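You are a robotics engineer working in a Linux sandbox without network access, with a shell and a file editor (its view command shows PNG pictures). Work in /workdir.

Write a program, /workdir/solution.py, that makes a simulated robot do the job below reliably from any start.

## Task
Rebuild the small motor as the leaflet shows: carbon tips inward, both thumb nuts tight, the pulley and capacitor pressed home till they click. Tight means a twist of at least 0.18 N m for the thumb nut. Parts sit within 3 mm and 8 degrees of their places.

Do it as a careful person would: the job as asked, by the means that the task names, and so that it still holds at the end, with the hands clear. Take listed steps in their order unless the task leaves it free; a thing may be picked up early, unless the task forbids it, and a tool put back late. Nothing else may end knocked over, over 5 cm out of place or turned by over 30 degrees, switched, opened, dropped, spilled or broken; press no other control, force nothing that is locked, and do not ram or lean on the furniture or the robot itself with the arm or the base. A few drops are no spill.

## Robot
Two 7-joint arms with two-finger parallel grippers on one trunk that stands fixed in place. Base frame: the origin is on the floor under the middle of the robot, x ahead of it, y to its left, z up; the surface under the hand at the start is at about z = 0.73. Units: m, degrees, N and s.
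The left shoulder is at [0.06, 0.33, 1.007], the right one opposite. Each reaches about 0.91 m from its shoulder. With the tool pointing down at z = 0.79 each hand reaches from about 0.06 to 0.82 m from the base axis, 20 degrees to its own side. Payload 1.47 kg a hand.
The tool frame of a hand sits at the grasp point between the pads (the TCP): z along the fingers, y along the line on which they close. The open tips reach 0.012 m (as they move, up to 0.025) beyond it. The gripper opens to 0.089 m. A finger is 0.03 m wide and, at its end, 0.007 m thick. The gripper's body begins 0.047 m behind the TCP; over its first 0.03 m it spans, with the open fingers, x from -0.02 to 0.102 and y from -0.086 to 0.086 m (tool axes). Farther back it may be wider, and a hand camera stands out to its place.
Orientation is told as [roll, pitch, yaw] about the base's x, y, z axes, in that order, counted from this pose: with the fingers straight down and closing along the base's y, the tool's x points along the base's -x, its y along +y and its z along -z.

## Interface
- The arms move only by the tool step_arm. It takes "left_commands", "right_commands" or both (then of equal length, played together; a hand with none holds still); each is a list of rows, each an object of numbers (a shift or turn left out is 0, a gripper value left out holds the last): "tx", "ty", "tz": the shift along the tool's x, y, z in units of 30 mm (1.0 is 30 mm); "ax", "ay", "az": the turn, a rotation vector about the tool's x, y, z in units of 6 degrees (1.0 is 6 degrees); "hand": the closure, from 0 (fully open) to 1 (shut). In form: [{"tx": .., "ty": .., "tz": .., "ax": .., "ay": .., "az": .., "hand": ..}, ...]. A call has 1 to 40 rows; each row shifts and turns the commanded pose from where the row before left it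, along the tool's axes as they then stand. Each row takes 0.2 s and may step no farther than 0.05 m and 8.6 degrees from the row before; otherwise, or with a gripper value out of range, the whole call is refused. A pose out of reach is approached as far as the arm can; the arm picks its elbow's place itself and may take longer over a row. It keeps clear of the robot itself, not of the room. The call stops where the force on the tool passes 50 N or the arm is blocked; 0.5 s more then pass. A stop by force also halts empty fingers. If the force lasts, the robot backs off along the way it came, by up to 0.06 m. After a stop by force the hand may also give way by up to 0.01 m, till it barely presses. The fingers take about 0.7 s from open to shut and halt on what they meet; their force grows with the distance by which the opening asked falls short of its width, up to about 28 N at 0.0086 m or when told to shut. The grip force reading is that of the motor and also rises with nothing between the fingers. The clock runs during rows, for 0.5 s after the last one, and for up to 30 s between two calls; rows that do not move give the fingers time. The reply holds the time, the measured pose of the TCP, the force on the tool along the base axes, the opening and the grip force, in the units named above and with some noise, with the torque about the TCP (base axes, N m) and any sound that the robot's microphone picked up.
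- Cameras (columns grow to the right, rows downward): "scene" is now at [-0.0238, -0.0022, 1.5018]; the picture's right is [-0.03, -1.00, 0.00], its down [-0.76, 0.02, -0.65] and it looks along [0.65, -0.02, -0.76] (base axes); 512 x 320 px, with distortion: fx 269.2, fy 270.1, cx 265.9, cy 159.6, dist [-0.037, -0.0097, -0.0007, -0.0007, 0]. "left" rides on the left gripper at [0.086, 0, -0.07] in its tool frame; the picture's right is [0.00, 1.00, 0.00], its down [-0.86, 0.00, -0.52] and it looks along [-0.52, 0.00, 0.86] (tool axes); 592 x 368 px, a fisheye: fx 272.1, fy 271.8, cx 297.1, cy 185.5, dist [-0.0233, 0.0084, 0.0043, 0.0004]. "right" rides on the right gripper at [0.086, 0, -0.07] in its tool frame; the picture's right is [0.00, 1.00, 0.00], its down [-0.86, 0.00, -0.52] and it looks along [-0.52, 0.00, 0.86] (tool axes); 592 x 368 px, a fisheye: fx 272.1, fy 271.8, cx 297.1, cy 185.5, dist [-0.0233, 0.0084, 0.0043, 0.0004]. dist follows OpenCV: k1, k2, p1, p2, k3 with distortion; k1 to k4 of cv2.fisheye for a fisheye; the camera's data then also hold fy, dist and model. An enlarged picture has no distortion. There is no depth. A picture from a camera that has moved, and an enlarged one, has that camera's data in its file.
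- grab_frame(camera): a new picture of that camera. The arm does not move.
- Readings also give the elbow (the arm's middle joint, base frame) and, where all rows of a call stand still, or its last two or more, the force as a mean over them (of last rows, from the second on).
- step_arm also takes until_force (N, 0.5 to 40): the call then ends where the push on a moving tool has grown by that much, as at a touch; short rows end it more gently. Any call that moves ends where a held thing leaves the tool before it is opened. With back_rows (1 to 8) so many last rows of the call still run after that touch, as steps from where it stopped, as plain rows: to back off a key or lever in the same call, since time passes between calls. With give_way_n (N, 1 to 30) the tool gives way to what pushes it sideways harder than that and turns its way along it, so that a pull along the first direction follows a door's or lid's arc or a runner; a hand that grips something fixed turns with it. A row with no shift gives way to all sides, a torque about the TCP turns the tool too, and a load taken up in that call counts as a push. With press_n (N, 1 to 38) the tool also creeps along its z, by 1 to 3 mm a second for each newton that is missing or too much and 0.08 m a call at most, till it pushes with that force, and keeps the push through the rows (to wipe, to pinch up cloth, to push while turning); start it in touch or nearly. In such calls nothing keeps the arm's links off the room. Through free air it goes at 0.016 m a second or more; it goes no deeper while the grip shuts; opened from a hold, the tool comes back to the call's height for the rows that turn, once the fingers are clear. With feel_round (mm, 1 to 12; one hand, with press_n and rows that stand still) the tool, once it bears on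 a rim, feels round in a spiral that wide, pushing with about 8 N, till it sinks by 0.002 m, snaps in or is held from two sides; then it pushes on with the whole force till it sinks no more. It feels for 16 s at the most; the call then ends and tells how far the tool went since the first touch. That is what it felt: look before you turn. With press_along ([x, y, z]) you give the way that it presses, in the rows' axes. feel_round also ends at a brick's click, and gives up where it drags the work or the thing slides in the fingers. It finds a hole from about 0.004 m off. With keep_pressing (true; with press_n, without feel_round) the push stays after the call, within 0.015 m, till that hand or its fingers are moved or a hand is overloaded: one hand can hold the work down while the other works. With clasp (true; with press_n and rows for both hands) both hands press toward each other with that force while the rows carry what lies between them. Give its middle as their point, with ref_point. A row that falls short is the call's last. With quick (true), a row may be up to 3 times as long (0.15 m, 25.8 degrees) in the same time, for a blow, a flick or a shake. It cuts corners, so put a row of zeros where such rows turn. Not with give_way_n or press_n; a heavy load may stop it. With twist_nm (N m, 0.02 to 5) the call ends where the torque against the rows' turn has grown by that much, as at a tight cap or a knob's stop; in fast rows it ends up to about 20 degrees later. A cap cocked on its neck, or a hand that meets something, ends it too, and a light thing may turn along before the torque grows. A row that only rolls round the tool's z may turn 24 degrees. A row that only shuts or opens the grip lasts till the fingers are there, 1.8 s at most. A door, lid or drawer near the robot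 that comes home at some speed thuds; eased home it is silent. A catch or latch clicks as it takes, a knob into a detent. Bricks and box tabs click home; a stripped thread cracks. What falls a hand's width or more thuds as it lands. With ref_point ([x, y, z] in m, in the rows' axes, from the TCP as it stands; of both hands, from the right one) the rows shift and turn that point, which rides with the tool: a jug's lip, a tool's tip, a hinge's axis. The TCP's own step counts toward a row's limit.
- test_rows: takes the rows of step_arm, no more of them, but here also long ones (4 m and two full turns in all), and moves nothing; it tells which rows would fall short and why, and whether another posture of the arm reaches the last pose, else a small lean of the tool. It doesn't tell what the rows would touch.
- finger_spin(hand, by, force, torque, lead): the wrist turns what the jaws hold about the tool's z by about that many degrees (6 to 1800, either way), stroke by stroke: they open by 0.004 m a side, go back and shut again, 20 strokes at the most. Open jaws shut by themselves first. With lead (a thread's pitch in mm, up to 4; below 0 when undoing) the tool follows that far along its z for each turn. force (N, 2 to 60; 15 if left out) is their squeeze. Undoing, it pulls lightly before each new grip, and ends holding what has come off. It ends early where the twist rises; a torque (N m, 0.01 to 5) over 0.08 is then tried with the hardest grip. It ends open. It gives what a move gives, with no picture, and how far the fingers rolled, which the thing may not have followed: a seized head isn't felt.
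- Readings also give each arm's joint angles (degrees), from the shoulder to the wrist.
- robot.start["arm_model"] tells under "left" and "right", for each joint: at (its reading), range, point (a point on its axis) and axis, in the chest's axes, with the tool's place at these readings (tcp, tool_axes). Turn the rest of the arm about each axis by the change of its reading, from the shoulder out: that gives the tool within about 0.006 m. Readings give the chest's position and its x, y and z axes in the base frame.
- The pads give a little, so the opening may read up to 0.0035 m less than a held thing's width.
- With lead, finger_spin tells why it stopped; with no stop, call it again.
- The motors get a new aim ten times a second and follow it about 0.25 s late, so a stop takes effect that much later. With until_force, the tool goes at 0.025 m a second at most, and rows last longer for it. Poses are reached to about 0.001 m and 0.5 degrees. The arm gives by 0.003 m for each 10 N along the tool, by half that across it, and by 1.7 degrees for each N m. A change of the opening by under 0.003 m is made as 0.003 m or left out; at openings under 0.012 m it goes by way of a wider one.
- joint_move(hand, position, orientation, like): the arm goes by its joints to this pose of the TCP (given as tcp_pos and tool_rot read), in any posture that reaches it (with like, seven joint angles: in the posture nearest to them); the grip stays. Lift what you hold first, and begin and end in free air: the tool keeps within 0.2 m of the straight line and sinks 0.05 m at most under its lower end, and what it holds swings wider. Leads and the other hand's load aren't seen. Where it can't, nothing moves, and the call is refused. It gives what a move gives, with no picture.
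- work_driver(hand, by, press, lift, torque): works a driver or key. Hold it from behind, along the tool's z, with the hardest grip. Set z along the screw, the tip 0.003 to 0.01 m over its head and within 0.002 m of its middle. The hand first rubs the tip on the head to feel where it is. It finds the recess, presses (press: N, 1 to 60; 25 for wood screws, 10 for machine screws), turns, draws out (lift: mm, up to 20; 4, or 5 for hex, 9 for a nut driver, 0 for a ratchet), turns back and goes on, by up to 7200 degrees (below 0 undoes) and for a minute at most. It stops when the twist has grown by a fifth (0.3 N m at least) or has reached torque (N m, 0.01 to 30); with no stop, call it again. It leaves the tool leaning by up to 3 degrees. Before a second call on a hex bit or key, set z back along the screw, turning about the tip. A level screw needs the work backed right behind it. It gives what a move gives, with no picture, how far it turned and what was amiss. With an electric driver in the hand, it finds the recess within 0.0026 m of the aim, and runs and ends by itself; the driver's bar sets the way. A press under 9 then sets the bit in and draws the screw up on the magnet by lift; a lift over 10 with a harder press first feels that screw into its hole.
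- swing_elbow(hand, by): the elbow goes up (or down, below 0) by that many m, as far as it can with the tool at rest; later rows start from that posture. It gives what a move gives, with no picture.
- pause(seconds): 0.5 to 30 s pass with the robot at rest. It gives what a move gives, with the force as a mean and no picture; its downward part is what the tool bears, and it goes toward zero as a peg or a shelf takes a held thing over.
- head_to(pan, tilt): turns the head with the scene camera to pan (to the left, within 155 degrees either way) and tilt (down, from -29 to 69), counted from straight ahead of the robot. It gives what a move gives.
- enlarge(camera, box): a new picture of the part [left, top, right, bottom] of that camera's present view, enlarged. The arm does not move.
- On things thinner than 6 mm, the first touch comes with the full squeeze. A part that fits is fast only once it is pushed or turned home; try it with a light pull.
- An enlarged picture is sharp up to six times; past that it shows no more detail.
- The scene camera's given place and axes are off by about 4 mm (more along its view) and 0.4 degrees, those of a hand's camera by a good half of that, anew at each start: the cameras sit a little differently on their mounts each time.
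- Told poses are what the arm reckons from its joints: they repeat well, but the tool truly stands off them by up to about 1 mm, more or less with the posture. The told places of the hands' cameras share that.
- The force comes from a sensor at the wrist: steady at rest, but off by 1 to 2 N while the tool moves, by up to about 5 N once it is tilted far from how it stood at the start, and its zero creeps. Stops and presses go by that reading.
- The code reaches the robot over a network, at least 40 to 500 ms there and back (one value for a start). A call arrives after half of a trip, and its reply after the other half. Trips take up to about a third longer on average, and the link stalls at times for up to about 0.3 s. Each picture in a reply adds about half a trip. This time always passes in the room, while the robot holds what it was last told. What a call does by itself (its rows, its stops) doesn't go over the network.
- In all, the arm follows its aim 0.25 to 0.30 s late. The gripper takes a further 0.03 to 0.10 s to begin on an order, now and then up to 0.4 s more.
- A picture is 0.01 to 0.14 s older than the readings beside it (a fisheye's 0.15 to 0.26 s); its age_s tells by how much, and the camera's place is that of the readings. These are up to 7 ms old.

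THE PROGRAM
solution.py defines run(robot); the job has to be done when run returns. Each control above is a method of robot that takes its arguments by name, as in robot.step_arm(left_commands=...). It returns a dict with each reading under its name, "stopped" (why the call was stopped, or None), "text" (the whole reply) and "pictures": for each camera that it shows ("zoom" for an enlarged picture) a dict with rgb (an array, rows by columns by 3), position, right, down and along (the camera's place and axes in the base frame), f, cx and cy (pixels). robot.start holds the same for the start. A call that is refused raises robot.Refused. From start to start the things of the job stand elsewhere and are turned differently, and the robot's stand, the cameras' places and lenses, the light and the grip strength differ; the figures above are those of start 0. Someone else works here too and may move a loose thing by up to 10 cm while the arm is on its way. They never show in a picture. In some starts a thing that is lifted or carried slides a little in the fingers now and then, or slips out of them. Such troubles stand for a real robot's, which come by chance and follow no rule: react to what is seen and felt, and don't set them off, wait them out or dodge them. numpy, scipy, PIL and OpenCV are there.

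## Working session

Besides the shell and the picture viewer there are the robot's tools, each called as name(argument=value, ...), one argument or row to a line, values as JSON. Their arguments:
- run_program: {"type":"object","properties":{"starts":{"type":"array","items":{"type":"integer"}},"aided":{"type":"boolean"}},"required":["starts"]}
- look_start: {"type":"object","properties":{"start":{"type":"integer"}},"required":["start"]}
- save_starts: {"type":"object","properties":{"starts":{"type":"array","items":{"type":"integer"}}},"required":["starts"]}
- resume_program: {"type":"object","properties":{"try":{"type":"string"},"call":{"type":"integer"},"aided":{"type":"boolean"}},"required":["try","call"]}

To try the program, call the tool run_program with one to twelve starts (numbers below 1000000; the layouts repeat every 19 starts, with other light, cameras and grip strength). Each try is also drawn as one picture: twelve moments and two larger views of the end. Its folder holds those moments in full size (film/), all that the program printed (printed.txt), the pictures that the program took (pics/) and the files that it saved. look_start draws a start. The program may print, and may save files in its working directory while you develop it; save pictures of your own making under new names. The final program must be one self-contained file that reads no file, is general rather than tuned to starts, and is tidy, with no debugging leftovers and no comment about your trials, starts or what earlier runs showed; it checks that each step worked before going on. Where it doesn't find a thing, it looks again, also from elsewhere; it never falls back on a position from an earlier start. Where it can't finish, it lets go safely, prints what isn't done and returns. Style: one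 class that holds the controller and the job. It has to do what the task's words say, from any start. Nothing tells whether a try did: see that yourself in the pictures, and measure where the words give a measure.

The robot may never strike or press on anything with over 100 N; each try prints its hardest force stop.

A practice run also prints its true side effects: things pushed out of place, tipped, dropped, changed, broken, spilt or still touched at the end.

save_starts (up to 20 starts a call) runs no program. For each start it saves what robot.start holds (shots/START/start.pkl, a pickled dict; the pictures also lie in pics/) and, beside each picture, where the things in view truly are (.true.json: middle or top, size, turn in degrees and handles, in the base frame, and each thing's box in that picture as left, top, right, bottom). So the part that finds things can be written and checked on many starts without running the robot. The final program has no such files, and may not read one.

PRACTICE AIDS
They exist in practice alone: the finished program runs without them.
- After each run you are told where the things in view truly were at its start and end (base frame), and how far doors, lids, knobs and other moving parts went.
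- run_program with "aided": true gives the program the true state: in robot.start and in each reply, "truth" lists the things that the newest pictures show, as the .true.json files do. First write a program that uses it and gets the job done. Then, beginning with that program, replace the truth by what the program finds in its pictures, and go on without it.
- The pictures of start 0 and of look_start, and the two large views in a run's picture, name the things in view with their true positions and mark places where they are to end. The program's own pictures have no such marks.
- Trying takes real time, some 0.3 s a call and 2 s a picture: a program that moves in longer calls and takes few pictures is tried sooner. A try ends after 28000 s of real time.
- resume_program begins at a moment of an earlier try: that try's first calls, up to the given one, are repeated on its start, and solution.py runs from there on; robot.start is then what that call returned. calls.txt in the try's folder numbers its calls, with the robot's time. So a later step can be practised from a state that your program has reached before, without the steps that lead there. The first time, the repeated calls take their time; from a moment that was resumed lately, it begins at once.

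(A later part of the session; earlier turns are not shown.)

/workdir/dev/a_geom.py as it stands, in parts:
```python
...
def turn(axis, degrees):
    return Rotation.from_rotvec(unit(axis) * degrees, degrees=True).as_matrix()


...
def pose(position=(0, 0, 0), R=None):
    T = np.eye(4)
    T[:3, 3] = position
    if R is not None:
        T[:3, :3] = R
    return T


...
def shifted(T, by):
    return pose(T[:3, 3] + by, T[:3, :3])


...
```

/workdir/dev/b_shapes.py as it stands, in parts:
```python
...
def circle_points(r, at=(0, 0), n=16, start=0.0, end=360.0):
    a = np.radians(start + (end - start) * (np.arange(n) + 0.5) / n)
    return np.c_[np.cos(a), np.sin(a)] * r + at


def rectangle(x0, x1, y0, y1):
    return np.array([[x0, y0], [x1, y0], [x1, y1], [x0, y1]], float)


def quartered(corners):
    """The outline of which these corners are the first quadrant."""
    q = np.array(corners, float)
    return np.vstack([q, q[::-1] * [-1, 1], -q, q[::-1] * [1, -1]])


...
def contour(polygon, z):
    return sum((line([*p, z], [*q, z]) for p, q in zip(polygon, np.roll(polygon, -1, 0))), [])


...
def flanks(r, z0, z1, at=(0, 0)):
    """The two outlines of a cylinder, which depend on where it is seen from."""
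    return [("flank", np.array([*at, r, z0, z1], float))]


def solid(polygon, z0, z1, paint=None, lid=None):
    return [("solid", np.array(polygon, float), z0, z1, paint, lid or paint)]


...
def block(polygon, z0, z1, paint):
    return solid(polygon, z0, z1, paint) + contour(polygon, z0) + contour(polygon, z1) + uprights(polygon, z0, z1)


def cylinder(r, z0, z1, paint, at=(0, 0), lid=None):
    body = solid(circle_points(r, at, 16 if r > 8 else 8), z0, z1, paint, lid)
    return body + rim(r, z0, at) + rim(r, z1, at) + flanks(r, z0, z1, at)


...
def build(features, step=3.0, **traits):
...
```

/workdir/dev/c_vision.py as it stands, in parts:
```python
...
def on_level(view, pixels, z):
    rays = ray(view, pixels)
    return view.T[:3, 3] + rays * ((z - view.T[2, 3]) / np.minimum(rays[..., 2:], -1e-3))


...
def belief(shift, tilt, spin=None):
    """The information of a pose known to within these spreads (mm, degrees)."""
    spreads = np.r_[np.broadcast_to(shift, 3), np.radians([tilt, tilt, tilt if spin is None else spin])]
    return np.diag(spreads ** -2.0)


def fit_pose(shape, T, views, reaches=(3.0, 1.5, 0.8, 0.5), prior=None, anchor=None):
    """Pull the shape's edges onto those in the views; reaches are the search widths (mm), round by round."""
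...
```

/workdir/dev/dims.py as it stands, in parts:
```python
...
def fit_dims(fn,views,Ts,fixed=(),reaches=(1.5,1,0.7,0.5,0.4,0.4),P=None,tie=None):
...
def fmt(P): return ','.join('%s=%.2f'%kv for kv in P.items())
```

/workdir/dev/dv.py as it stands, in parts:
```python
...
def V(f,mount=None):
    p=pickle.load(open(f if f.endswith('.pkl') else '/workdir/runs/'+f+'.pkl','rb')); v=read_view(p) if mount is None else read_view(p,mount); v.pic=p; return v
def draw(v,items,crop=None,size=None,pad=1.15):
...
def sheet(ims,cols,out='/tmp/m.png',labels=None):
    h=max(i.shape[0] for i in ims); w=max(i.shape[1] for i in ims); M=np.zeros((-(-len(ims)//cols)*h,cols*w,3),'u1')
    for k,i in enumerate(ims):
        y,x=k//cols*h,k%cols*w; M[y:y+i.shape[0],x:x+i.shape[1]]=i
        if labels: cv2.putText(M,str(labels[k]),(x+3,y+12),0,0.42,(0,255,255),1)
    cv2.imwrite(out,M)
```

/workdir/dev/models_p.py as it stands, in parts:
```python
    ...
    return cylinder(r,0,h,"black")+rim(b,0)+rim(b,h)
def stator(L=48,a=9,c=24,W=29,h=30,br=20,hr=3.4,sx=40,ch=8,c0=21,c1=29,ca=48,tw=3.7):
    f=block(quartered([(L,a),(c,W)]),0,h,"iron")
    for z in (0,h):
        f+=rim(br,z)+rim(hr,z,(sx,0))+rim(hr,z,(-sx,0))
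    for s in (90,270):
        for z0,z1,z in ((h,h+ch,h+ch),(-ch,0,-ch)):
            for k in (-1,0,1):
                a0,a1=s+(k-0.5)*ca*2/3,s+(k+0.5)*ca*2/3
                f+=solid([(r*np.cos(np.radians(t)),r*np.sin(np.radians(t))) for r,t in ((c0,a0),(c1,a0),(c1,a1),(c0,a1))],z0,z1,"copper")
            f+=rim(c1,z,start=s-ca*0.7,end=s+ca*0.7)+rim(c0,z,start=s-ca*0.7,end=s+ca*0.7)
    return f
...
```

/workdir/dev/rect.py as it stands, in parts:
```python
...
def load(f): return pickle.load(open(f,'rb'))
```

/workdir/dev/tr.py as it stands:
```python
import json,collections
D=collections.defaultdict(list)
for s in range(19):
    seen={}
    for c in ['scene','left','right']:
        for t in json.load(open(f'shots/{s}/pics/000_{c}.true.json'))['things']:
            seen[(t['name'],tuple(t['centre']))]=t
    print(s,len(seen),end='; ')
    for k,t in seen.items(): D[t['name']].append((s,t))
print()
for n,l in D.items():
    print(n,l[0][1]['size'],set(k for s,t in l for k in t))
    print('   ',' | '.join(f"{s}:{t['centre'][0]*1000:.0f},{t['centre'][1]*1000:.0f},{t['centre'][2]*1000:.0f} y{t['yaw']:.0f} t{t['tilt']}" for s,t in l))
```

```bash
cd /workdir; cat dev/lib0.py dev/mont.py; ls runs/005_start0 runs/009_start0 runs/004_start0; python3 dev/tr.py 2>&1 | head -40
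```

```text
import numpy as np, cv2, pickle, json
from scipy.spatial.transform import Rotation as Rot
R0=np.diag([-1.,1,-1])
def rpy(r,p,y): return Rot.from_euler('xyz',[r,p,y],degrees=True).as_matrix()@R0
class B:
    def __init__(s,robot):
        s.r=robot; s.last=robot.start; s.n=0
    def pose(s,h):
        return np.array(s.last[h+'_tcp_pos']), rpy(*s.last[h+'_tool_rot'])
    def rows(s,h,p,R,step=0.045,astep=8,hand=None,n=None):
        p0,Ra=s.pose(h)
        rv=Rot.from_matrix(Ra.T@R).as_rotvec(degrees=True)
        if n is None: n=int(max(1,np.ceil(np.linalg.norm(p-p0)/step),np.ceil(np.linalg.norm(rv)/astep)))
        out=[];Rc=Ra
        for i in range(n):
            d=Rc.T@(p-p0)/n/0.03
            a=rv/n/6
            row=dict(tx=d[0],ty=d[1],tz=d[2],ax=a[0],ay=a[1],az=a[2])
            row={k:float(v) for k,v in row.items()}
            if hand is not None: row['hand']=hand
            out.append(row)
            Rc=Rc@Rot.from_rotvec(rv/n,degrees=True).as_matrix()
        return out
    def go(s,h,p,R=None,step=0.045,hand=None,**kw):
        if R is None: R=s.pose(h)[1]
        rows=s.rows(h,np.array(p,float),R,step,hand=hand)
        s.last=s.r.step_arm(**{h+'_commands':rows},**kw)
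        if s.last["stopped"] or getattr(s,"v",0): print(h,"go",np.round(p,4),'->',s.last[h+'_tcp_pos'],s.last[h+'_tool_rot'],s.last['stopped'],s.last[h+'_force'],s.last[h+'_joint angles'],list(s.last['pictures']))
        return s.last
    def save(s,pic,name):
        cv2.imwrite(name+'.png',pic['rgb'][:,:,::-1])
        pickle.dump(pic,open(name+'.pkl','wb'))
    def zoom(s,cam,box,name):
        r=s.r.enlarge(camera=cam,box=[int(b) for b in box]); s.save(r['pictures']['zoom'],name); return r
    def grab(s,cam,name):
        r=s.r.grab_frame(camera=cam); s.save(r['pictures'][cam],name); return r
CP=np.array([0.086,0,-0.07]); CA=np.array([-0.517,0,0.856])
def Rtool(yaw,lean):
    # lean>0: camera side raised (fingers point toward camera side)
    return Rot.from_euler('z',yaw,degrees=True).as_matrix()@Rot.from_euler('y',lean,degrees=True).as_matrix()@R0
def fish(pic,P):
    d=np.array(P)-pic['position']; x,y,z=d@pic['right'],d@pic['down'],d@pic['along']
    r=np.hypot(x,y); t=np.arctan2(r,z); k=pic['dist']; td=t*(1+k[0]*t**2+k[1]*t**4+k[2]*t**6+k[3]*t**8)
    return pic['cx']+pic['f']*td*x/max(r,1e-9), pic['cy']+pic['fy']*td*y/max(r,1e-9)
def view(b,h,P,yaw,lean,dist,name,size=0.1,safe=0.98):
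    R=Rtool(yaw,lean); P=np.array(P,float)
    p=P-dist*(R@CA)-R@CP
    p0,Ra=b.pose(h)
    if np.linalg.norm(p-p0)>1e-3:
        if safe:
            if p0[2]<safe-0.005: b.go(h,[p0[0],p0[1],safe])
            b.go(h,[p[0],p[1],max(safe,p[2])],R)
        b.go(h,p,R)
        if np.linalg.norm(b.pose(h)[0]-p)>0.005: print('SHORT',name,b.pose(h)[0]-p)
    w=max(99,272*size/dist); hh=w*368/592
    r=b.zoom(h,[297-w/2,185-hh/2,297+w/2,185+hh/2],name)
    pic=r['pictures']['zoom']; pic['tcp']=b.pose(h); pic['hand']=h; pic['truth']=r.get('truth'); b.save(pic,name)
    return r
import sys, cv2, numpy as np
out=sys.argv[1]; cols=int(sys.argv[2]); sc=float(sys.argv[3]); fs=sys.argv[4:]
ims=[cv2.imread(f) for f in fs]
ims=[cv2.resize(i,None,fx=sc,fy=sc,interpolation=cv2.INTER_CUBIC if sc>1 else cv2.INTER_AREA) for i in ims]
h=max(i.shape[0] for i in ims); w=max(i.shape[1] for i in ims)
rows=(len(ims)+cols-1)//cols
M=np.zeros((rows*h,cols*w,3),np.uint8)
for k,i in enumerate(ims):
    y=(k//cols)*h;x=(k%cols)*w
    M[y:y+i.shape[0],x:x+i.shape[1]]=i
    cv2.putText(M,'/'.join(fs[k].split('/')[-2:])[-40:],(x+3,y+12),0,0.4,(0,255,255),1)
cv2.imwrite(out,M)
runs/004_start0:
calls.txt
film
film.png
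pics
printed.txt
s0.pkl
s0.png
solution.py
truth.json
zC.pkl
zC.png
zL.pkl
zL.png
zR.pkl
zR.png

runs/005_start0:
b_front.pkl
b_front.png
b_front2.pkl
b_front2.png
b_side.pkl
b_side.png
b_top.pkl
b_top.png
bear_o.pkl
bear_o.png
bear_top.pkl
bear_top.png
brk_o.pkl
brk_o.png
brk_top.pkl
brk_top.png
calls.txt
cap_o.pkl
cap_o.png
cap_top.pkl
cap_top.png
fan_o.pkl
fan_o.png
fan_top.pkl
fan_top.png
film
film.png
hold_o1.pkl
hold_o1.png
hold_o2.pkl
hold_o2.png
hold_top.pkl
hold_top.png
nut_o.pkl
nut_o.png
nut_top.pkl
nut_top.png
pics
plate_obl.pkl
plate_obl.png
plate_top.pkl
plate_top.png
printed.txt
pul_o.pkl
pul_o.png
pul_top.pkl
pul_top.png
rot_o.pkl
rot_o.png
rot_o2.pkl
rot_o2.png
slv_o.pkl
slv_o.png
slv_top.pkl
slv_top.png
solution.py
stat_o1.pkl
stat_o1.png
stat_o2.pkl
stat_o2.png
stat_top.pkl
stat_top.png
wash_o.pkl
wash_o.png
wash_top.pkl
wash_top.png

runs/009_start0:
base0.pkl
base0.png
base1.pkl
base1.png
base2.pkl
base2.png
base3.pkl
base3.png
brk0.pkl
brk0.png
calls.txt
cap0.pkl
cap0.png
cap1.pkl
cap1.png
clip.pkl
clip.png
fan0.pkl
fan0.png
film
film.png
hold3.pkl
hold3.png
nut0.pkl
nut0.png
pics
plate3.pkl
plate3.png
printed.txt
pul0.pkl
pul0.png
rot0.pkl
rot0.png
rot1.pkl
rot1.png
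seat.pkl
seat.png
solution.py
stat0.pkl
stat0.png
stat1.pkl
stat1.png
stat2.pkl
stat2.png
studtip.pkl
studtip.png
0 16; 1 16; 2 16; 3 16; 4 16; 5 16; 6 16; 7 16; 8 16; 9 16; 10 16; 11 16; 12 16; 13 16; 14 16; 15 16; 16 16; 17 16; 18 16; 
ball bearing [0.03, 0.03, 0.009] {'yaw', 'centre', 'tilt', 'foot_top_z', 'size', 'box', 'name'}
    0:518,108,734 y-177 t0 | 0:519,-193,745 y-19 t6 | 1:649,80,743 y-96 t0 | 1:518,-387,743 y140 t0 | 2:514,328,743 y-154 t0 | 2:557,-20,743 y66 t0 | 3:515,69,739 y-121 t22 | 3:676,-244,743 y-153 t0 | 4:420,143,743 y-95 t0 | 4:518,-209,743 y121 t0 | 5:578,243,745 y132 t7 | 5:638,-134,743 y-175 t0 | 6:386,260,734 y41 t0 | 6:473,-155,743 y84 t0 | 7:631,246,743 y155 t0 | 7:599,-54,743 y-176 t0 | 8:385,179,734 y64 t0 | 8:450,-177,745 y30 t6 | 9:489,305,739 y62 t21 | 9:641,-288,743 y60 t0 | 10:407,254,734 y28 t0 | 10:423,-34,743 y147 t0 | 11:399,301,741 y-146 t28 | 11:470,-170,746 y-90 t0 | 12:559,204,734 y-19 t0 | 12:522,-73,743 y-19 t0 | 13:635,187,743 y-177 t0 | 13:520,-220,746 y-90 t0 | 14:698,216,743 y180 t0 | 14:607,-176,743 y-29 t0 | 15:418,158,743 y-161 t0 | 15:450,-247,743 y95 t0 | 16:387,258,734 y4 t0 | 16:574,-105,743 y-179 t0 | 17:406,288,743 y29 t0 | 17:552,-92,743 y-98 t0 | 18:726,388,743 y-13 t0 | 18:582,-43,743 y148 t0
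brush plate [0.1, 0.092, 0.009] {'yaw', 'centre', 'tilt', 'foot_top_z', 'size', 'box', 'name'}
    0:540,320,751 y-90 t0 | 1:590,270,751 y-90 t0 | 2:484,442,751 y-83 t0 | 3:590,270,751 y-90 t0 | 4:490,270,751 y-90 t0 | 5:628,393,751 y-94 t0 | 6:490,370,751 y-90 t0 | 7:590,420,751 y-90 t0 | 8:490,320,751 y-90 t0 | 9:586,293,751 y-88 t0 | 10:485,495,751 y-90 t0 | 11:490,320,751 y-90 t0 | 12:567,423,751 y-89 t0 | 13:540,270,751 y-90 t0 | 14:587,307,751 y-90 t0 | 15:490,270,751 y-90 t0 | 16:490,370,751 y-90 t0 | 17:461,444,751 y-89 t0 | 18:640,470,751 y-90 t0
brush holder [0.012, 0.03, 0.017] {'yaw', 'centre', 'tilt', 'foot_top_z', 'size', 'box', 'name'}
    0:453,243,747 y-115 t0 | 0:617,294,747 y-164 t0 | 1:515,263,747 y-117 t0 | 1:560,157,747 y176 t0 | 2:393,445,746 y97 t36 | 2:467,355,747 y-176 t0 | 3:651,185,747 y-89 t0 | 3:487,215,736 y-25 t90 | 4:550,127,747 y32 t0 | 4:379,62,738 y-175 t0 | 5:546,386,747 y142 t0 | 5:659,204,747 y25 t0 | 6:508,231,747 y6 t0 | 6:465,258,747 y93 t0 | 7:515,221,744 y-157 t23 | 7:588,323,747 y-66 t0 | 8:576,215,747 y57 t0 | 8:415,103,738 y103 t0 | 9:508,108,747 y-166 t0 | 9:702,110,747 y-91 t0 | 10:387,450,742 y-123 t26 | 10:410,403,747 y162 t0 | 11:491,174,747 y-114 t0 | 11:461,108,738 y128 t0 | 12:667,363,747 y43 t0 | 12:487,238,747 y-12 t0 | 13:473,64,738 y124 t0 | 13:459,245,747 y12 t0 | 14:652,399,738 y91 t0 | 14:521,210,747 y75 t0 | 15:483,53,738 y-76 t0 | 15:436,50,738 y3 t0 | 16:567,425,747 y-171 t0 | 16:410,395,747 y-161 t0 | 17:386,437,747 y-34 t0 | 17:563,284,747 y-116 t0 | 18:630,254,738 y-154 t0 | 18:749,491,747 y28 t0
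spacer sleeve [0.014, 0.014, 0.03] {'yaw', 'centre', 'tilt', 'foot_top_z', 'size', 'box', 'name'}
    0:653,414,736 y0 t90 | 0:469,279,754 y172 t0 | 0:475,-157,754 y-131 t0 | 0:561,-147,754 y-105 t0 | 1:488,190,745 y33 t0 | 1:692,65,745 y28 t0 | 1:679,-209,754 y-170 t0 | 1:532,-190,754 y80 t0 | 2:522,280,754 y165 t0 | 2:419,368,754 y67 t0 | 2:427,-40,754 y-55 t0 | 2:493,-256,754 y62 t0 | 3:519,186,754 y-3 t0 | 3:656,66,745 y-80 t0 | 3:637,-298,754 y88 t0 | 3:512,-457,736 y1 t90 | 4:476,82,754 y-17 t0 | 4:568,315,754 y-32 t0 | 4:554,-256,754 y69 t0 | 4:386,-186,745 y-161 t0 | 5:566,313,754 y-178 t0 | 5:707,211,754 y-135 t0 | 5:562,-288,754 y156 t0 | 5:601,-91,754 y126 t0 | 6:399,162,745 y99 t0 | 6:573,297,754 y-104 t0 | 6:510,-132,754 y-94 t0 | 6:475,-62,745 y52 t0 | 7:680,212,745 y-177 t0 | 7:494,323,745 y131 t0 | 7:677,-111,754 y-40 t0 | 7:673,-37,754 y176 t0 | 8:459,213,754 y-73 t0 | 8:488,135,754 y-153 t0 | 8:535,-170,754 y-90 t0 | 8:387,-157,736 y86 t90 | 9:657,175,754 y89 t0 | 9:516,205,754 y6 t0 | 9:553,-223,754 y100 t0 | 9:488,-245,736 y79 t90 | 10:553,537,754 y-165 t0 | 10:530,415,754 y2 t0 | 10:513,-26,754 y83 t0 | 10:412,36,745 y26 t0 | 11:446,241,754 y-150 t0 | 11:376,239,745 y-134 t0 | 11:499,-346,754 y99 t0 | 11:484,-112,745 y-106 t0 | 12:488,362,754 y-56 t0 | 12:604,211,745 y-70 t0 | 12:555,-178,754 y178 t0 | 12:699,-81,754 y65 t0 | 13:595,86,754 y6 t0 | 13:460,144,754 y-43 t0 | 13:602,-235,754 y-176 t0 | 13:527,-161,736 y-8 t90 | 14:504,170,754 y146 t0 | 14:670,119,754 y54 t0 | 14:511,-200,754 y-157 t0 | 14:562,-408,745 y-163 t0 | 15:557,53,745 y51 t0 | 15:390,223,745 y174 t0 | 15:443,-204,754 y123 t0 | 15:598,-269,754 y117 t0 | 16:559,348,754 y91 t0 | 16:495,466,736 y178 t90 | 16:419,-230,754 y153 t0 | 16:385,-303,745 y161 t0 | 17:576,213,745 y159 t0 | 17:532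,447,754 y-129 t0 | 17:507,-112,754 y83 t0 | 17:449,-303,754 y167 t0 | 18:676,263,745 y69 t0 | 18:582,358,754 y-46 t0 | 18:676,-36,754 y-81 t0 | 18:673,26,736 y-173 t90
small stator [0.096, 0.058, 0.046] {'yaw', 'centre', 'tilt', 'foot_top_z', 'size', 'box', 'name'}
    0:721,290,762 y-169 t0 | 1:753,333,762 y150 t0 | 2:619,542,758 y33 t12 | 3:786,325,758 y120 t12 | 4:655,322,762 y-137 t0 | 5:781,446,762 y77 t0 | 6:658,417,762 y-71 t0 | 7:777,419,762 y-123 t0 | 8:667,352,762 y-67 t0 | 9:738,345,762 y40 t0 | 10:665,535,762 y-10 t0 | 11:626,285,762 y-60 t0 | 12:711,465,762 y95 t0 | 13:722,248,762 y103 t0 | 14:753,428,753 y-95 t0 | 15:763,271,753 y151 t0 | 16:633,417,762 y-97 t0 | 17:641,470,762 y-148 t0 | 18:848,504,759 y-171 t16
wound rotor [0.039, 0.039, 0.141] {'yaw', 'centre', 'tilt', 'foot_top_z', 'size', 'box', 'name'}
    0:739,-289,800 y-25 t0 | 1:722,-474,800 y94 t0 | 2:668,-280,800 y14 t0 | 3:781,-452,800 y-53 t0 | 4:684,-284,809 y-30 t0 | 5:836,-204,800 y-120 t0 | 6:696,-235,800 y-19 t0 | 7:864,-117,749 y-89 t90 | 8:626,-199,809 y-90 t0 | 9:786,-425,800 y-64 t0 | 10:657,-73,809 y-90 t0 | 11:704,-190,800 y14 t0 | 12:767,-303,800 y10 t0 | 13:692,-454,800 y-7 t0 | 14:813,-271,800 y177 t0 | 15:671,-260,809 y-66 t0 | 16:685,-118,809 y-72 t0 | 17:639,-102,809 y47 t0 | 18:761,-25,809 y76 t0
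cooling fan [0.054, 0.054, 0.011] {'yaw', 'centre', 'tilt', 'foot_top_z', 'size', 'box', 'name'}
    0:664,-344,748 y-91 t0 | 1:730,-385,748 y-90 t0 | 2:632,-199,748 y-89 t0 | 3:730,-385,748 y-90 t0 | 4:639,-382,748 y-91 t0 | 5:765,-288,748 y-94 t0 | 6:630,-297,748 y-90 t0 | 7:728,-235,748 y-92 t0 | 8:630,-335,748 y-90 t0 | 9:719,-419,748 y-96 t0 | 10:614,-211,748 y-93 t0 | 11:630,-335,748 y-90 t0 | 12:730,-235,748 y-90 t0 | 13:680,-385,748 y-90 t0 | 14:728,-332,748 y-90 t0 | 15:629,-379,748 y-94 t0 | 16:636,-289,748 y-90 t0 | 17:644,-263,748 y-86 t0 | 18:795,-184,748 y-81 t0
bearing bracket [0.102, 0.044, 0.013] {'yaw', 'centre', 'tilt', 'foot_top_z', 'size', 'box', 'name'}
    0:563,-304,753 y91 t21 | 1:629,-302,755 y154 t2 | 2:551,-166,753 y-89 t0 | 3:650,-397,751 y110 t7 | 4:560,-345,753 y-91 t0 | 5:688,-248,753 y-94 t0 | 6:549,-262,753 y-90 t0 | 7:649,-197,753 y-92 t0 | 8:531,-294,753 y-58 t0 | 9:643,-376,753 y-96 t0 | 10:536,-171,753 y-93 t0 | 11:514,-260,755 y-90 t3 | 12:643,-161,752 y-102 t8 | 13:610,-316,753 y96 t8 | 14:648,-298,753 y-90 t0 | 15:552,-338,753 y-94 t0 | 16:532,-267,754 y-72 t2 | 17:557,-208,753 y87 t0 | 18:695,-141,751 y-102 t16
washer [0.02, 0.02, 0.002] {'yaw', 'centre', 'tilt', 'foot_top_z', 'size', 'box', 'name'}
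    0:529,-241,748 y-91 t0 | 0:528,-291,748 y-91 t0 | 1:593,-335,748 y-90 t0 | 2:493,-102,748 y-89 t0 | 2:494,-152,748 y-89 t0 | 3:593,-285,748 y-90 t0 | 3:593,-335,748 y-90 t0 | 4:504,-279,748 y-91 t0 | 4:503,-329,748 y-91 t0 | 5:635,-180,748 y-94 t0 | 5:632,-230,748 y-94 t0 | 6:492,-197,748 y-90 t0 | 6:492,-247,748 y-90 t0 | 7:595,-130,748 y-92 t0 | 7:593,-179,748 y-92 t0 | 8:493,-235,748 y-90 t0 | 8:493,-285,748 y-90 t0 | 9:593,-305,748 y-96 t0 | 9:588,-355,748 y-96 t0 | 10:483,-103,748 y-93 t0 | 10:480,-153,748 y-93 t0 | 11:492,-235,748 y-92 t3 | 11:493,-285,748 y-90 t3 | 12:593,-135,748 y-90 t0 | 12:593,-185,748 y-90 t0 | 13:543,-285,748 y-90 t0 | 13:543,-335,748 y-90 t0 | 14:591,-233,748 y-90 t0 | 14:591,-283,748 y-90 t0 | 15:500,-269,748 y-94 t0 | 15:496,-319,748 y-94 t0 | 16:499,-189,748 y-90 t0 | 16:500,-239,750 y-90 t19 | 17:499,-175,748 y-86 t0 | 17:503,-224,748 y-86 t0 | 18:644,-107,748 y-81 t0 | 18:652,-156,748 y-81 t0
thumb nut [0.026, 0.025, 0.016] {'yaw', 'centre', 'tilt', 'foot_top_z', 'size', 'box', 'name'}
    0:469,-231,747 y105 t0 | 1:517,-232,747 y0 t0 | 1:547,-335,747 y-90 t0 | 2:447,-102,747 y-89 t0 | 3:527,-295,747 y-173 t0 | 4:436,-243,747 y-142 t0 | 5:698,-108,747 y35 t0 | 6:412,-154,747 y-26 t0 | 7:520,-144,747 y31 t0 | 8:447,-347,747 y137 t0 | 9:547,-301,747 y-96 t0 | 10:437,-100,747 y-93 t0 | 11:516,-157,747 y-16 t0 | 12:547,-135,747 y-90 t0 | 13:478,-321,747 y108 t0 | 14:523,-161,747 y11 t0 | 15:414,-376,747 y-150 t0 | 16:428,-118,747 y53 t0 | 17:449,-160,747 y-115 t0 | 18:599,-114,747 y-81 t0
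```

View /workdir/start0/pics/000_scene.png

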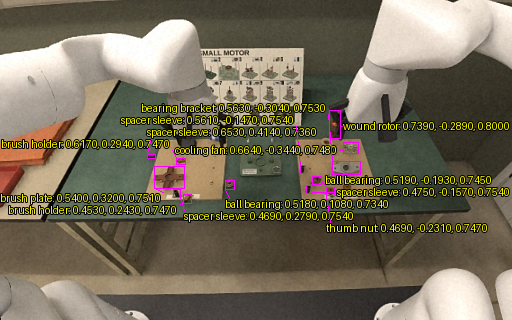

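```bash
cd /workdir; python3 dev/mont.py /tmp/m.png 3 1.0 runs/004_start0/z{L,C,R}.png runs/004_start11/z{L,C,R}.png runs/009_start18/z{L,C,R}.png; python3 dev/mont.py /tmp/m2.png 4 0.66 runs/009_start0/{rot0,rot1,pul0,nut0,brk0,fan0,cap0,cap1,stat0,stat1,stat2,hold3}.png
```

```text
(no output)
```

View /tmp/m.png

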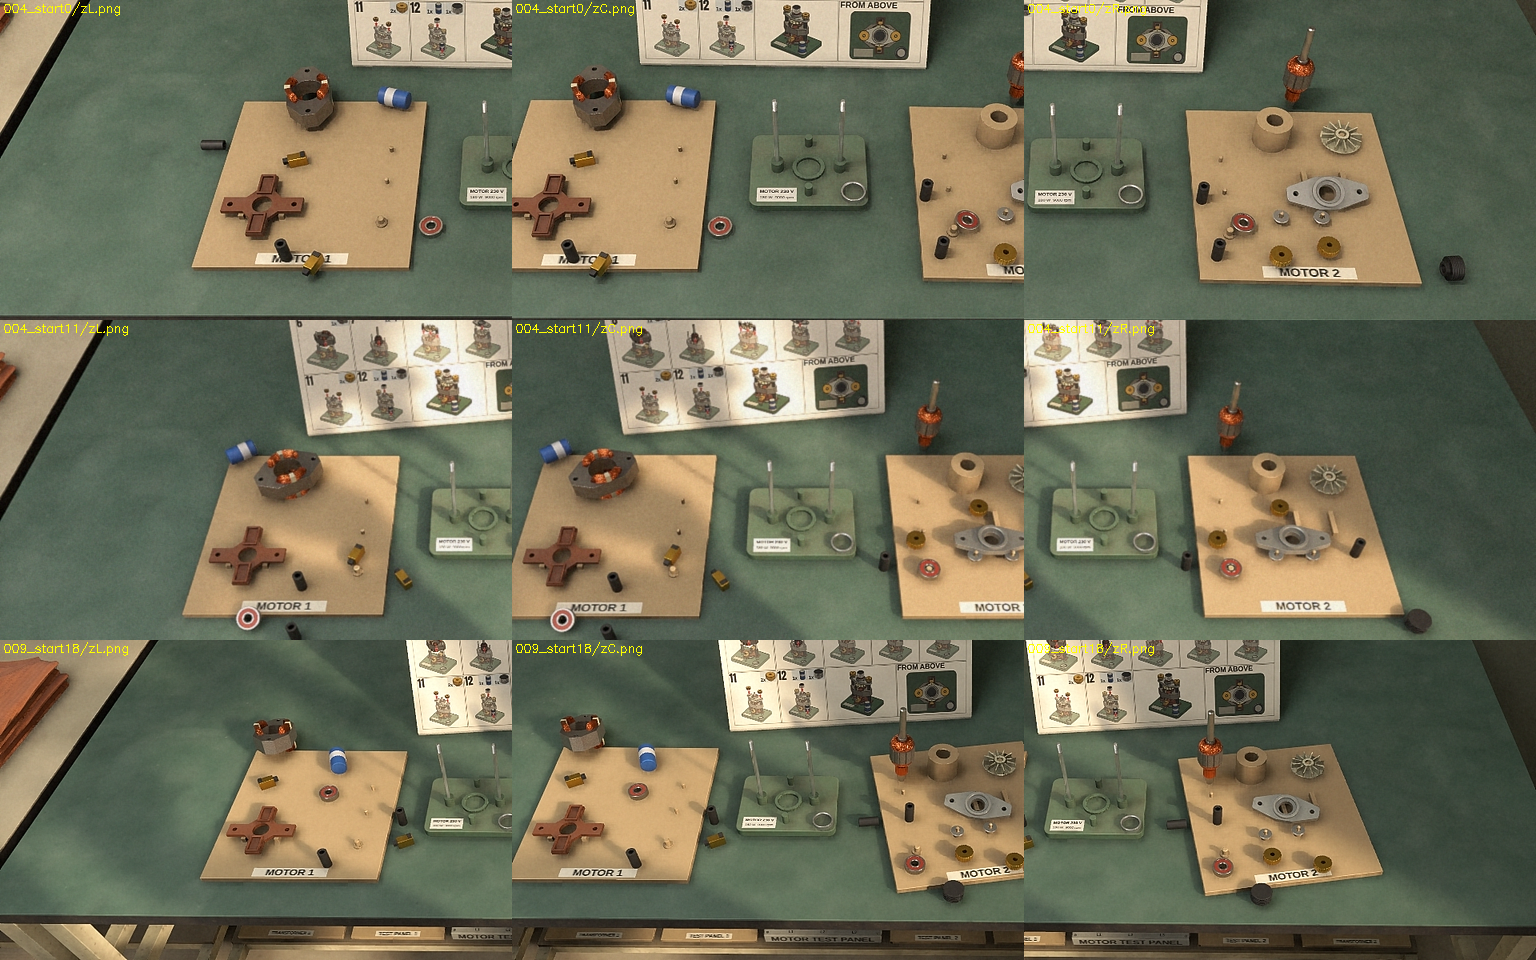

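View /tmp/m2.png

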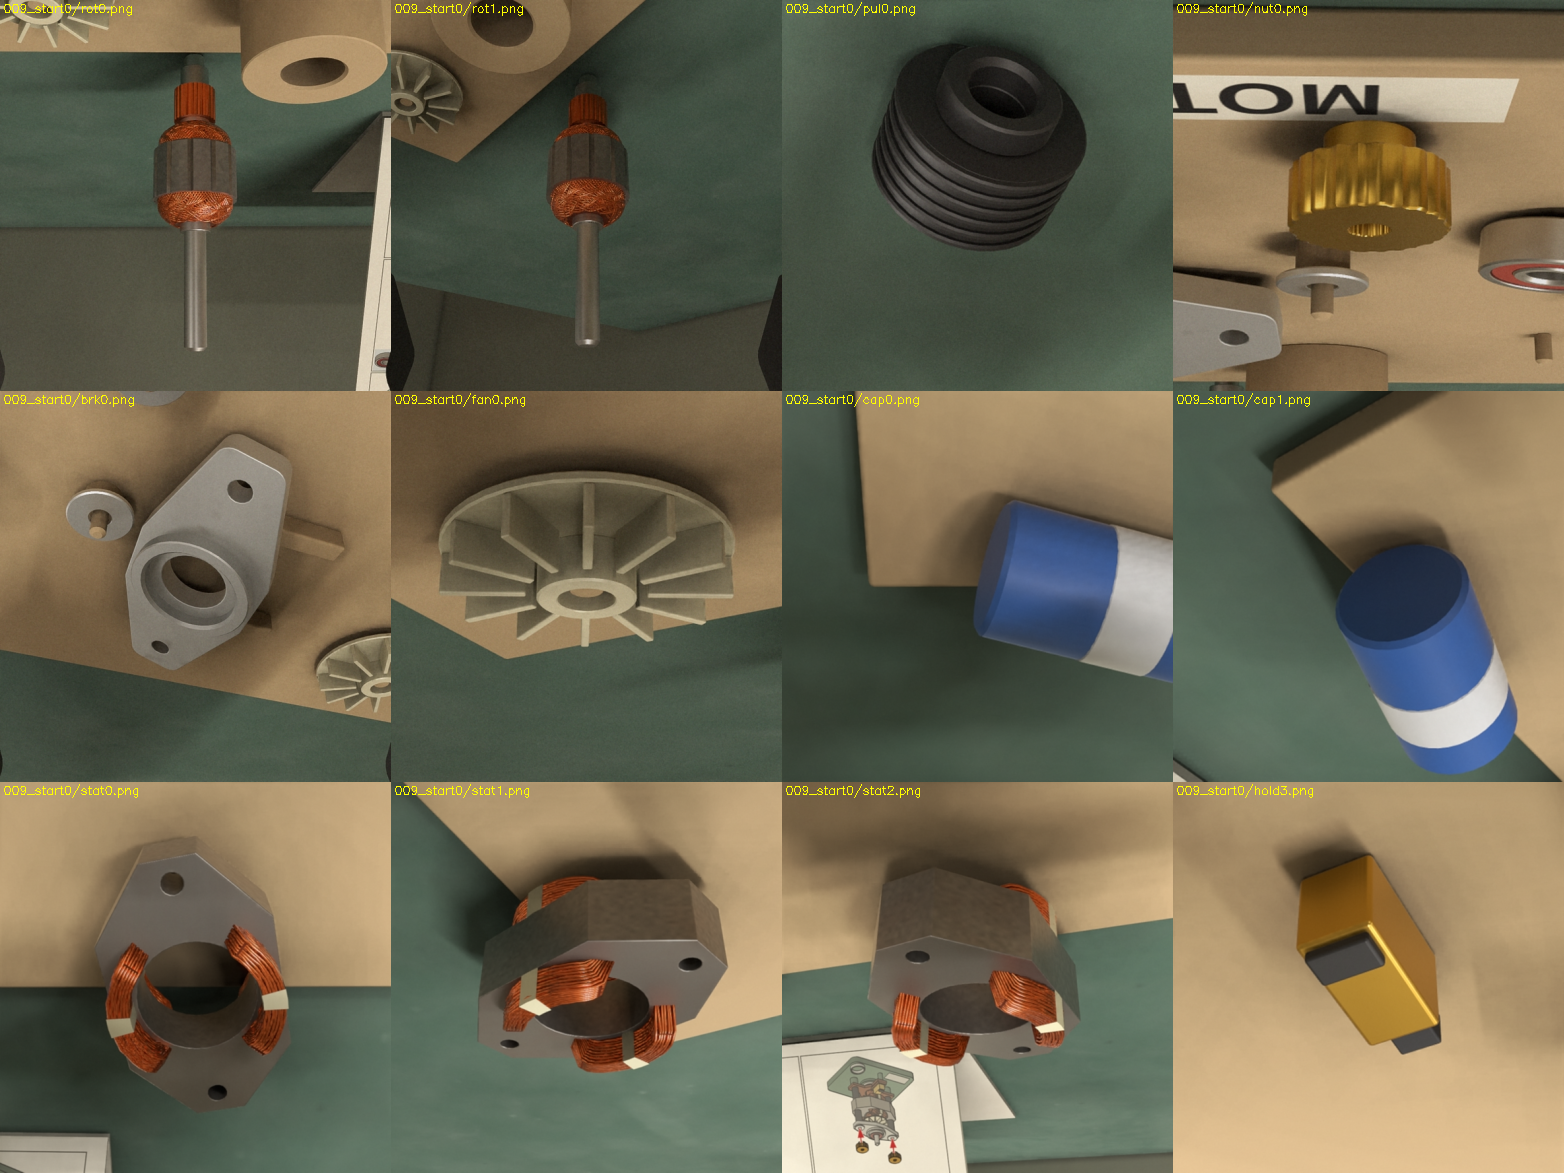

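```bash
cd /workdir/dev; python3 - <<'E'
import re
s=open('models_p.py').read()
i=s.index('def stator'); 
s=s[:i]+'''def stator(L=48,a=9,c=24,W=29,h=24,br=20,hr=3.4,sx=40,ch=11,c0=21,c1=29,ca=48,tw=3.7):
    f=block(quartered([(L,a),(c,W)]),0,h,"iron")
    for z in (0,h):
        f+=rim(br,z)+rim(hr,z,(sx,0))+rim(hr,z,(-sx,0))
    for s in (90,270):
        for z0,z1,z in ((h,h+ch,h+ch),(-ch,0,-ch)):
            for k in (-1,0,1):
                a0,a1=s+(k-0.5)*ca*2/3,s+(k+0.5)*ca*2/3
                f+=solid([(r*np.cos(np.radians(t)),r*np.sin(np.radians(t))) for r,t in ((c0,a0),(c1,a0),(c1,a1),(c0,a1))],z0,z1,"copper")
            sg=1 if s==90 else -1
            f+=contour(rectangle(-tw,tw,sg*c0,sg*c1),z)
    return f
def rotor(r0=5,z1=9,r1=7,z2=19,r2=10,z3=35,z4=49,r4=19,z5=75,z6=88,H=141,rc=16,r6=5.0):
    return cylinder(r0,0,z1,"steel")+cylinder(r1,z1,z2,"steel")+cylinder(r2,z2,z3,"copper")+solid(circle_points(rc),z3+5,z4,"copper")+cylinder(r4,z4,z5,"iron")+solid(circle_points(rc),z5,z6-5,"copper")+solid(circle_points(r6,n=8),z6-5,H,"steel")+flanks(r6,z6,115)+flanks(r6,115,H-1)+rim(r6-0.7,H)
def fan(r=27,t=1.5,hr=9,h=11,b=5.3,bh=10,bt=0.6,br=26):
    f=cylinder(r,0,t,"cream")+cylinder(hr,t,h,"cream")+rim(b,h)
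    return f
def bracket(L=51,a=8,c=11,W=22,h=8,sx=40,hr=3.4,ro=20,ri=16.3,H=13,cr=11,pz=4):
    o=quartered([(L,a),(c,W)])
    return solid(o,0,h,"grey")+contour(o,0)+contour(o,h)+rim(hr,h,(sx,0))+rim(hr,h,(-sx,0))+cylinder(ro,h,H,"grey")+rim(ri,H)
def washer(r=10,h=2,b=3.5):
    return cylinder(r,0,h,"steel")+rim(b,0)+rim(b,h)
def nut(r=12.7,z=6,h=16,c=8,b=3.4):
    return cylinder(c,0,z,"brass")+cylinder(r,z,h,"brass")+rim(b,h)+rim(b,0)
def capacitor(r=12,h=38,b0=17,b1=28,lr=11,ch=1.2):
    return cylinder(r,ch,h-ch,"blue")+rim(r,b0)+rim(r,b1)+rim(lr,h)+rim(lr,0)
def pulley(r=15,z=5,h=21,c=9,b=6):
    return cylinder(c,0,z,"black")+cylinder(r,z,h,"black")+rim(b,0)
'''
open('models_p.py','w').write(s)
E
cat > /tmp/d1.py <<'E'
exec(open('/workdir/dev/dims.py').read())
M0=pickle.load(open('/workdir/dev/M0.pkl','rb'))
ims=[];lab=[]
def go(name,fn,files,T,mount=None,fixed=(),P=None,tie=None,pre=(4,3,2,1)):
    vs=[V(f,mount) for f in files]
    sh=build(fn(**(P or {})),step=8)
    Ts=[fit_pose(sh,T,[v],pre,prior=belief(3,2)).T for v in vs] if pre else [T]*len(vs)
    P,Ts=fit_dims(fn,vs,Ts,fixed=fixed,P=P,tie=tie)
    print(name,fmt(P),[np.round(t[:3,3],1).tolist() for t in Ts])
    sh=build(fn(**P),step=8)
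    for v,t,f in zip(vs,Ts,files): ims.append(draw(v,[(sh,t)],0,390)); lab.append(f)
loose=belief(2.5,0.4)
go('stator',stator,['009_start0/stat0','009_start0/stat1','009_start0/stat2','005_start0/stat_top'],pose((721,290,750),turn(Z,-169)),M0,fixed=('sx',))
go('rotor',rotor,['009_start0/rot0','009_start0/rot1','005_start0/rot_o','005_start0/rot_o2'],pose((739,-289,730)),fixed=('H','rc','z6'),tie=loose)
go('fan',fan,['009_start0/fan0','005_start0/fan_o'],pose((664,-344,742.5)),fixed=('r','bh','bt','br'),tie=loose)
go('nut',nut,['009_start0/nut0','005_start0/nut_o'],pose((469,-231,739)),fixed=('h',),tie=loose)
sheet(ims,4,labels=lab)
E
python3 /tmp/d1.py
```

```text
stator L=48.01,a=8.97,c=24.01,W=29.04,h=23.63,br=19.99,hr=3.40,sx=40.00,ch=11.34,c0=21.23,c1=29.04,ca=48.00,tw=3.19 [[721.9, 289.9, 749.6], [722.0, 289.6, 749.4], [722.1, 289.6, 749.5], [721.7, 289.5, 749.2]]
rotor r0=4.94,z1=8.20,r1=7.00,z2=18.98,r2=9.94,z3=35.06,z4=50.44,r4=19.42,z5=74.91,z6=88.00,H=141.00,rc=16.00,r6=5.04 [[738.6, -289.8, 727.7], [737.7, -287.4, 728.5], [737.1, -289.2, 728.1], [741.8, -288.6, 724.5]]
fan r=27.00,t=1.26,hr=9.05,h=10.27,b=5.24,bh=10.00,bt=0.60,br=26.00 [[662.3, -343.9, 741.2], [662.3, -343.6, 741.5]]
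nut r=12.62,z=6.29,h=16.00,c=7.60,b=3.47 [[462.1, -231.0, 742.5], [463.8, -231.0, 738.7]]
```

View /tmp/m.png

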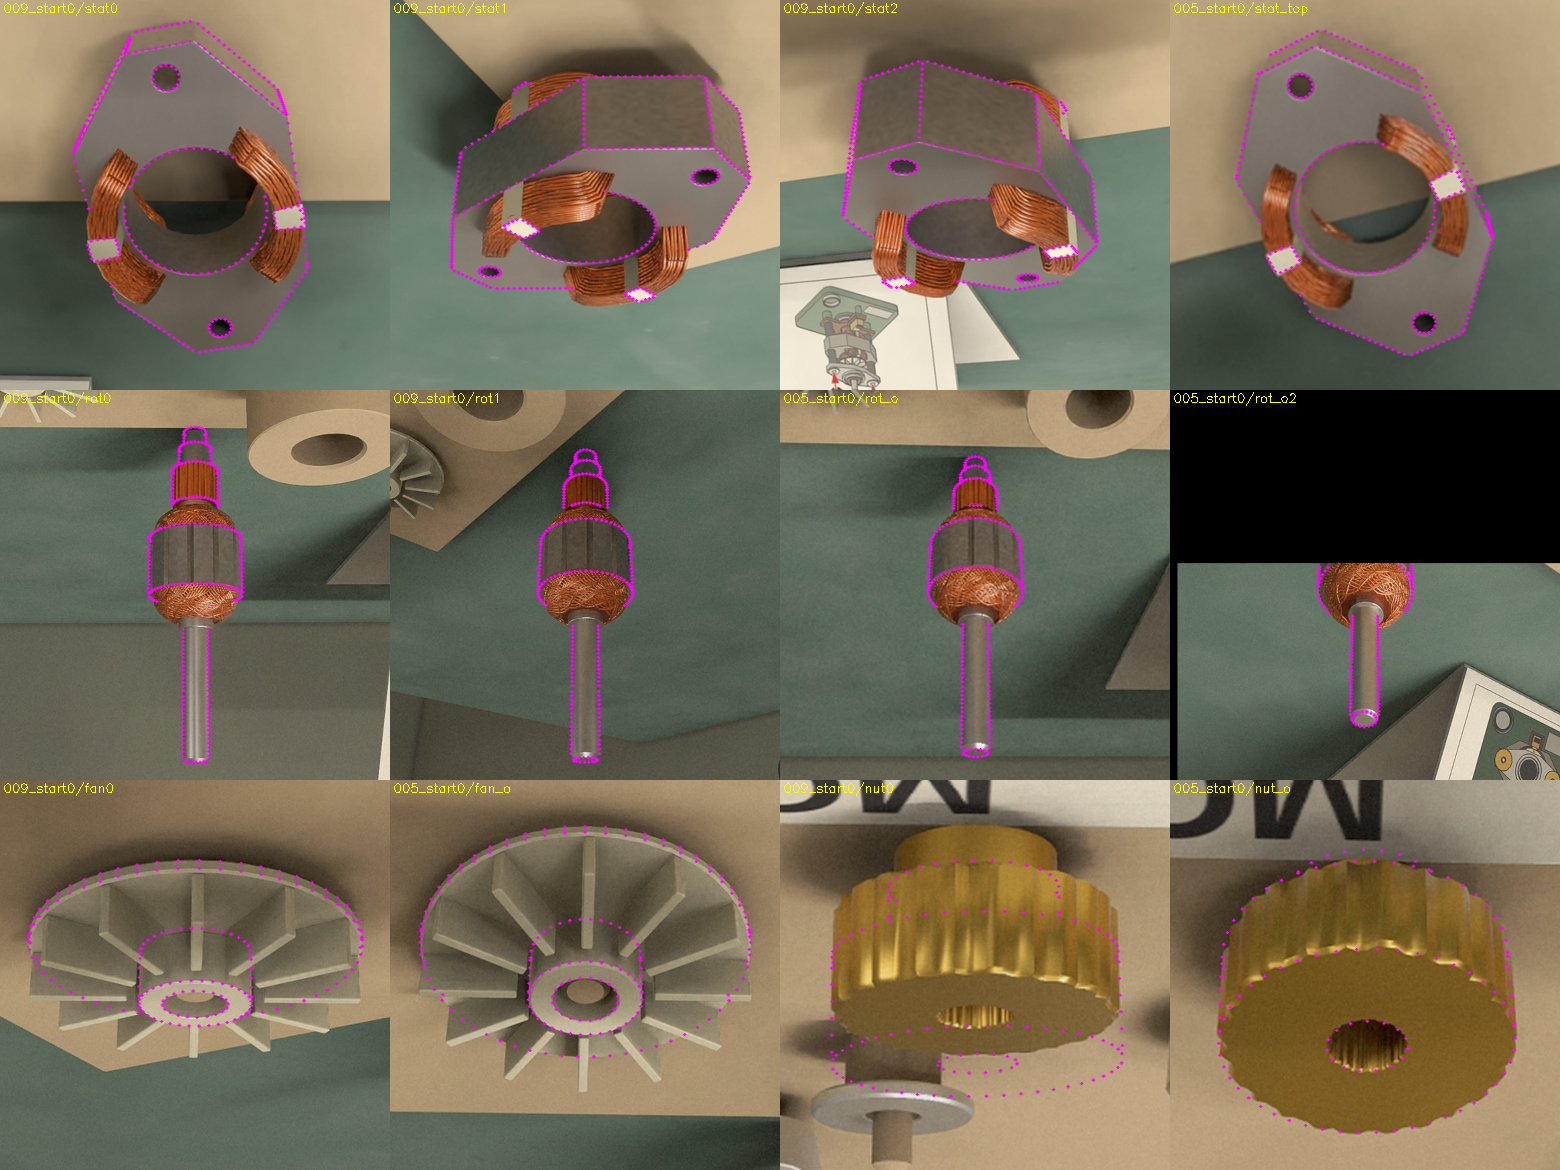

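```bash
cd /workdir/dev; cat > /tmp/d2.py <<'E'
exec(open('/workdir/dev/dims.py').read())
M0=pickle.load(open('/workdir/dev/M0.pkl','rb'))
ims=[];lab=[]
def multi(sh,Ts,vs,reaches=(5,3,2,1,0.6)):
    best=max((fit_pose(sh,T,vs,reaches,prior=belief(6,15)) for T in Ts),key=lambda f:f.support); return best
def go(name,fn,files,inits,mount=None,fixed=(),P=None,tie=None):
    vs=[V(f,mount) for f in files]
    sh=build(fn(**(P or {})),step=8)
    fits=[multi(sh,inits,[v]) for v in vs]
    b=max(fits,key=lambda f:f.support)
    fits=[max([f]+[fit_pose(sh,shifted(b.T,d),[v],(3,2,1,0.6),prior=belief(3,3)) for d in (0*X,2*X,-2*X,2*Y,-2*Y,2*Z,-2*Z)],key=lambda f:f.support) for f,v in zip(fits,vs)]
    Ts=[f.T for f in fits]
    print([round(f.support,2) for f in fits])
    P,Ts=fit_dims(fn,vs,Ts,fixed=fixed,P=P,tie=belief(2.5,100))
    print(name,fmt(P),[(np.round(t[:3,3],1).tolist(),np.round(t[:3,2],2).tolist()) for t in Ts])
    sh=build(fn(**P),step=8)
    for v,t,f in zip(vs,Ts,files): ims.append(draw(v,[(sh,t)],0,390)); lab.append(f)
tilts=lambda p,yaw,a:[pose(p,turn(turn(Z,d)@X,a)@turn(Z,yaw)) for d in range(0,360,45)]
go('bracket',bracket,['009_start0/brk0','005_start0/brk_o','005_start0/brk_top'],tilts((563,-304,747),91,21),fixed=('sx','cr','pz'))
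go('washer',washer,['009_start0/nut0','005_start0/wash_o'],[pose((529+a,-241+b,747+c)) for a in (-3,0) for b in (0,) for c in (-2,0)],fixed=('r',))
go('nut',nut,['009_start0/nut0','005_start0/nut_o'],[pose((466+a,-231,739+c)) for a in (-3,0,3) for c in (-3,0,3)],fixed=('h',))
def lying(c,h,yaws): 
    return [pose(np.array(c)-h/2*(turn(Z,y)@X),turn(Z,y)@turn(Y,90)) for y in yaws]
for f in ['009_start0/cap0','009_start0/cap1','005_start0/hold_o2','009_start0/pul0','005_start0/pul_o','005_start0/pul_top']:
    v=V(f,M0 if 'pul' not in f else None); print(f,on_level(v,[296,296],748))
sheet(ims,4,labels=lab)
E
python3 /tmp/d2.py; python3 mont.py /tmp/m2.png 4 0.66 ../runs/005_start0/{hold_o2,pul_o,pul_top,wash_top}.png
```

```text
[0.66, 0.69, 0.71]
bracket L=50.87,a=8.90,c=11.98,W=21.94,h=7.75,sx=40.00,hr=3.53,ro=19.91,ri=16.37,H=12.88,cr=11.00,pz=4.00 [([563.5, -302.3, 745.5], [-0.35, 0.01, 0.94]), ([563.1, -303.7, 745.6], [-0.35, 0.01, 0.94]), ([562.3, -304.2, 746.9], [-0.37, 0.01, 0.93])]
[0.83, 0.9]
washer r=10.00,h=2.10,b=3.68 [([535.2, -241.5, 742.7], [0.01, -0.0, 1.0]), ([530.2, -241.3, 742.5], [0.02, -0.0, 1.0])]
[0.8, 0.87]
nut r=13.34,z=5.93,h=16.00,c=7.70,b=3.62 [([471.3, -230.8, 735.4], [0.02, -0.0, 1.0]), ([470.3, -230.6, 733.0], [0.04, -0.0, 1.0])]
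009_start0/cap0 [728.27174335 151.07742524 748.        ]
009_start0/cap1 [729.61240617 152.10061285 748.        ]
005_start0/hold_o2 [769.67798323 159.89866795 748.        ]
009_start0/pul0 [ 456.35236744 -436.32128914  748.        ]
005_start0/pul_o [ 454.32614685 -438.35959691  748.        ]
005_start0/pul_top [ 460.15084672 -442.17747876  748.        ]
```

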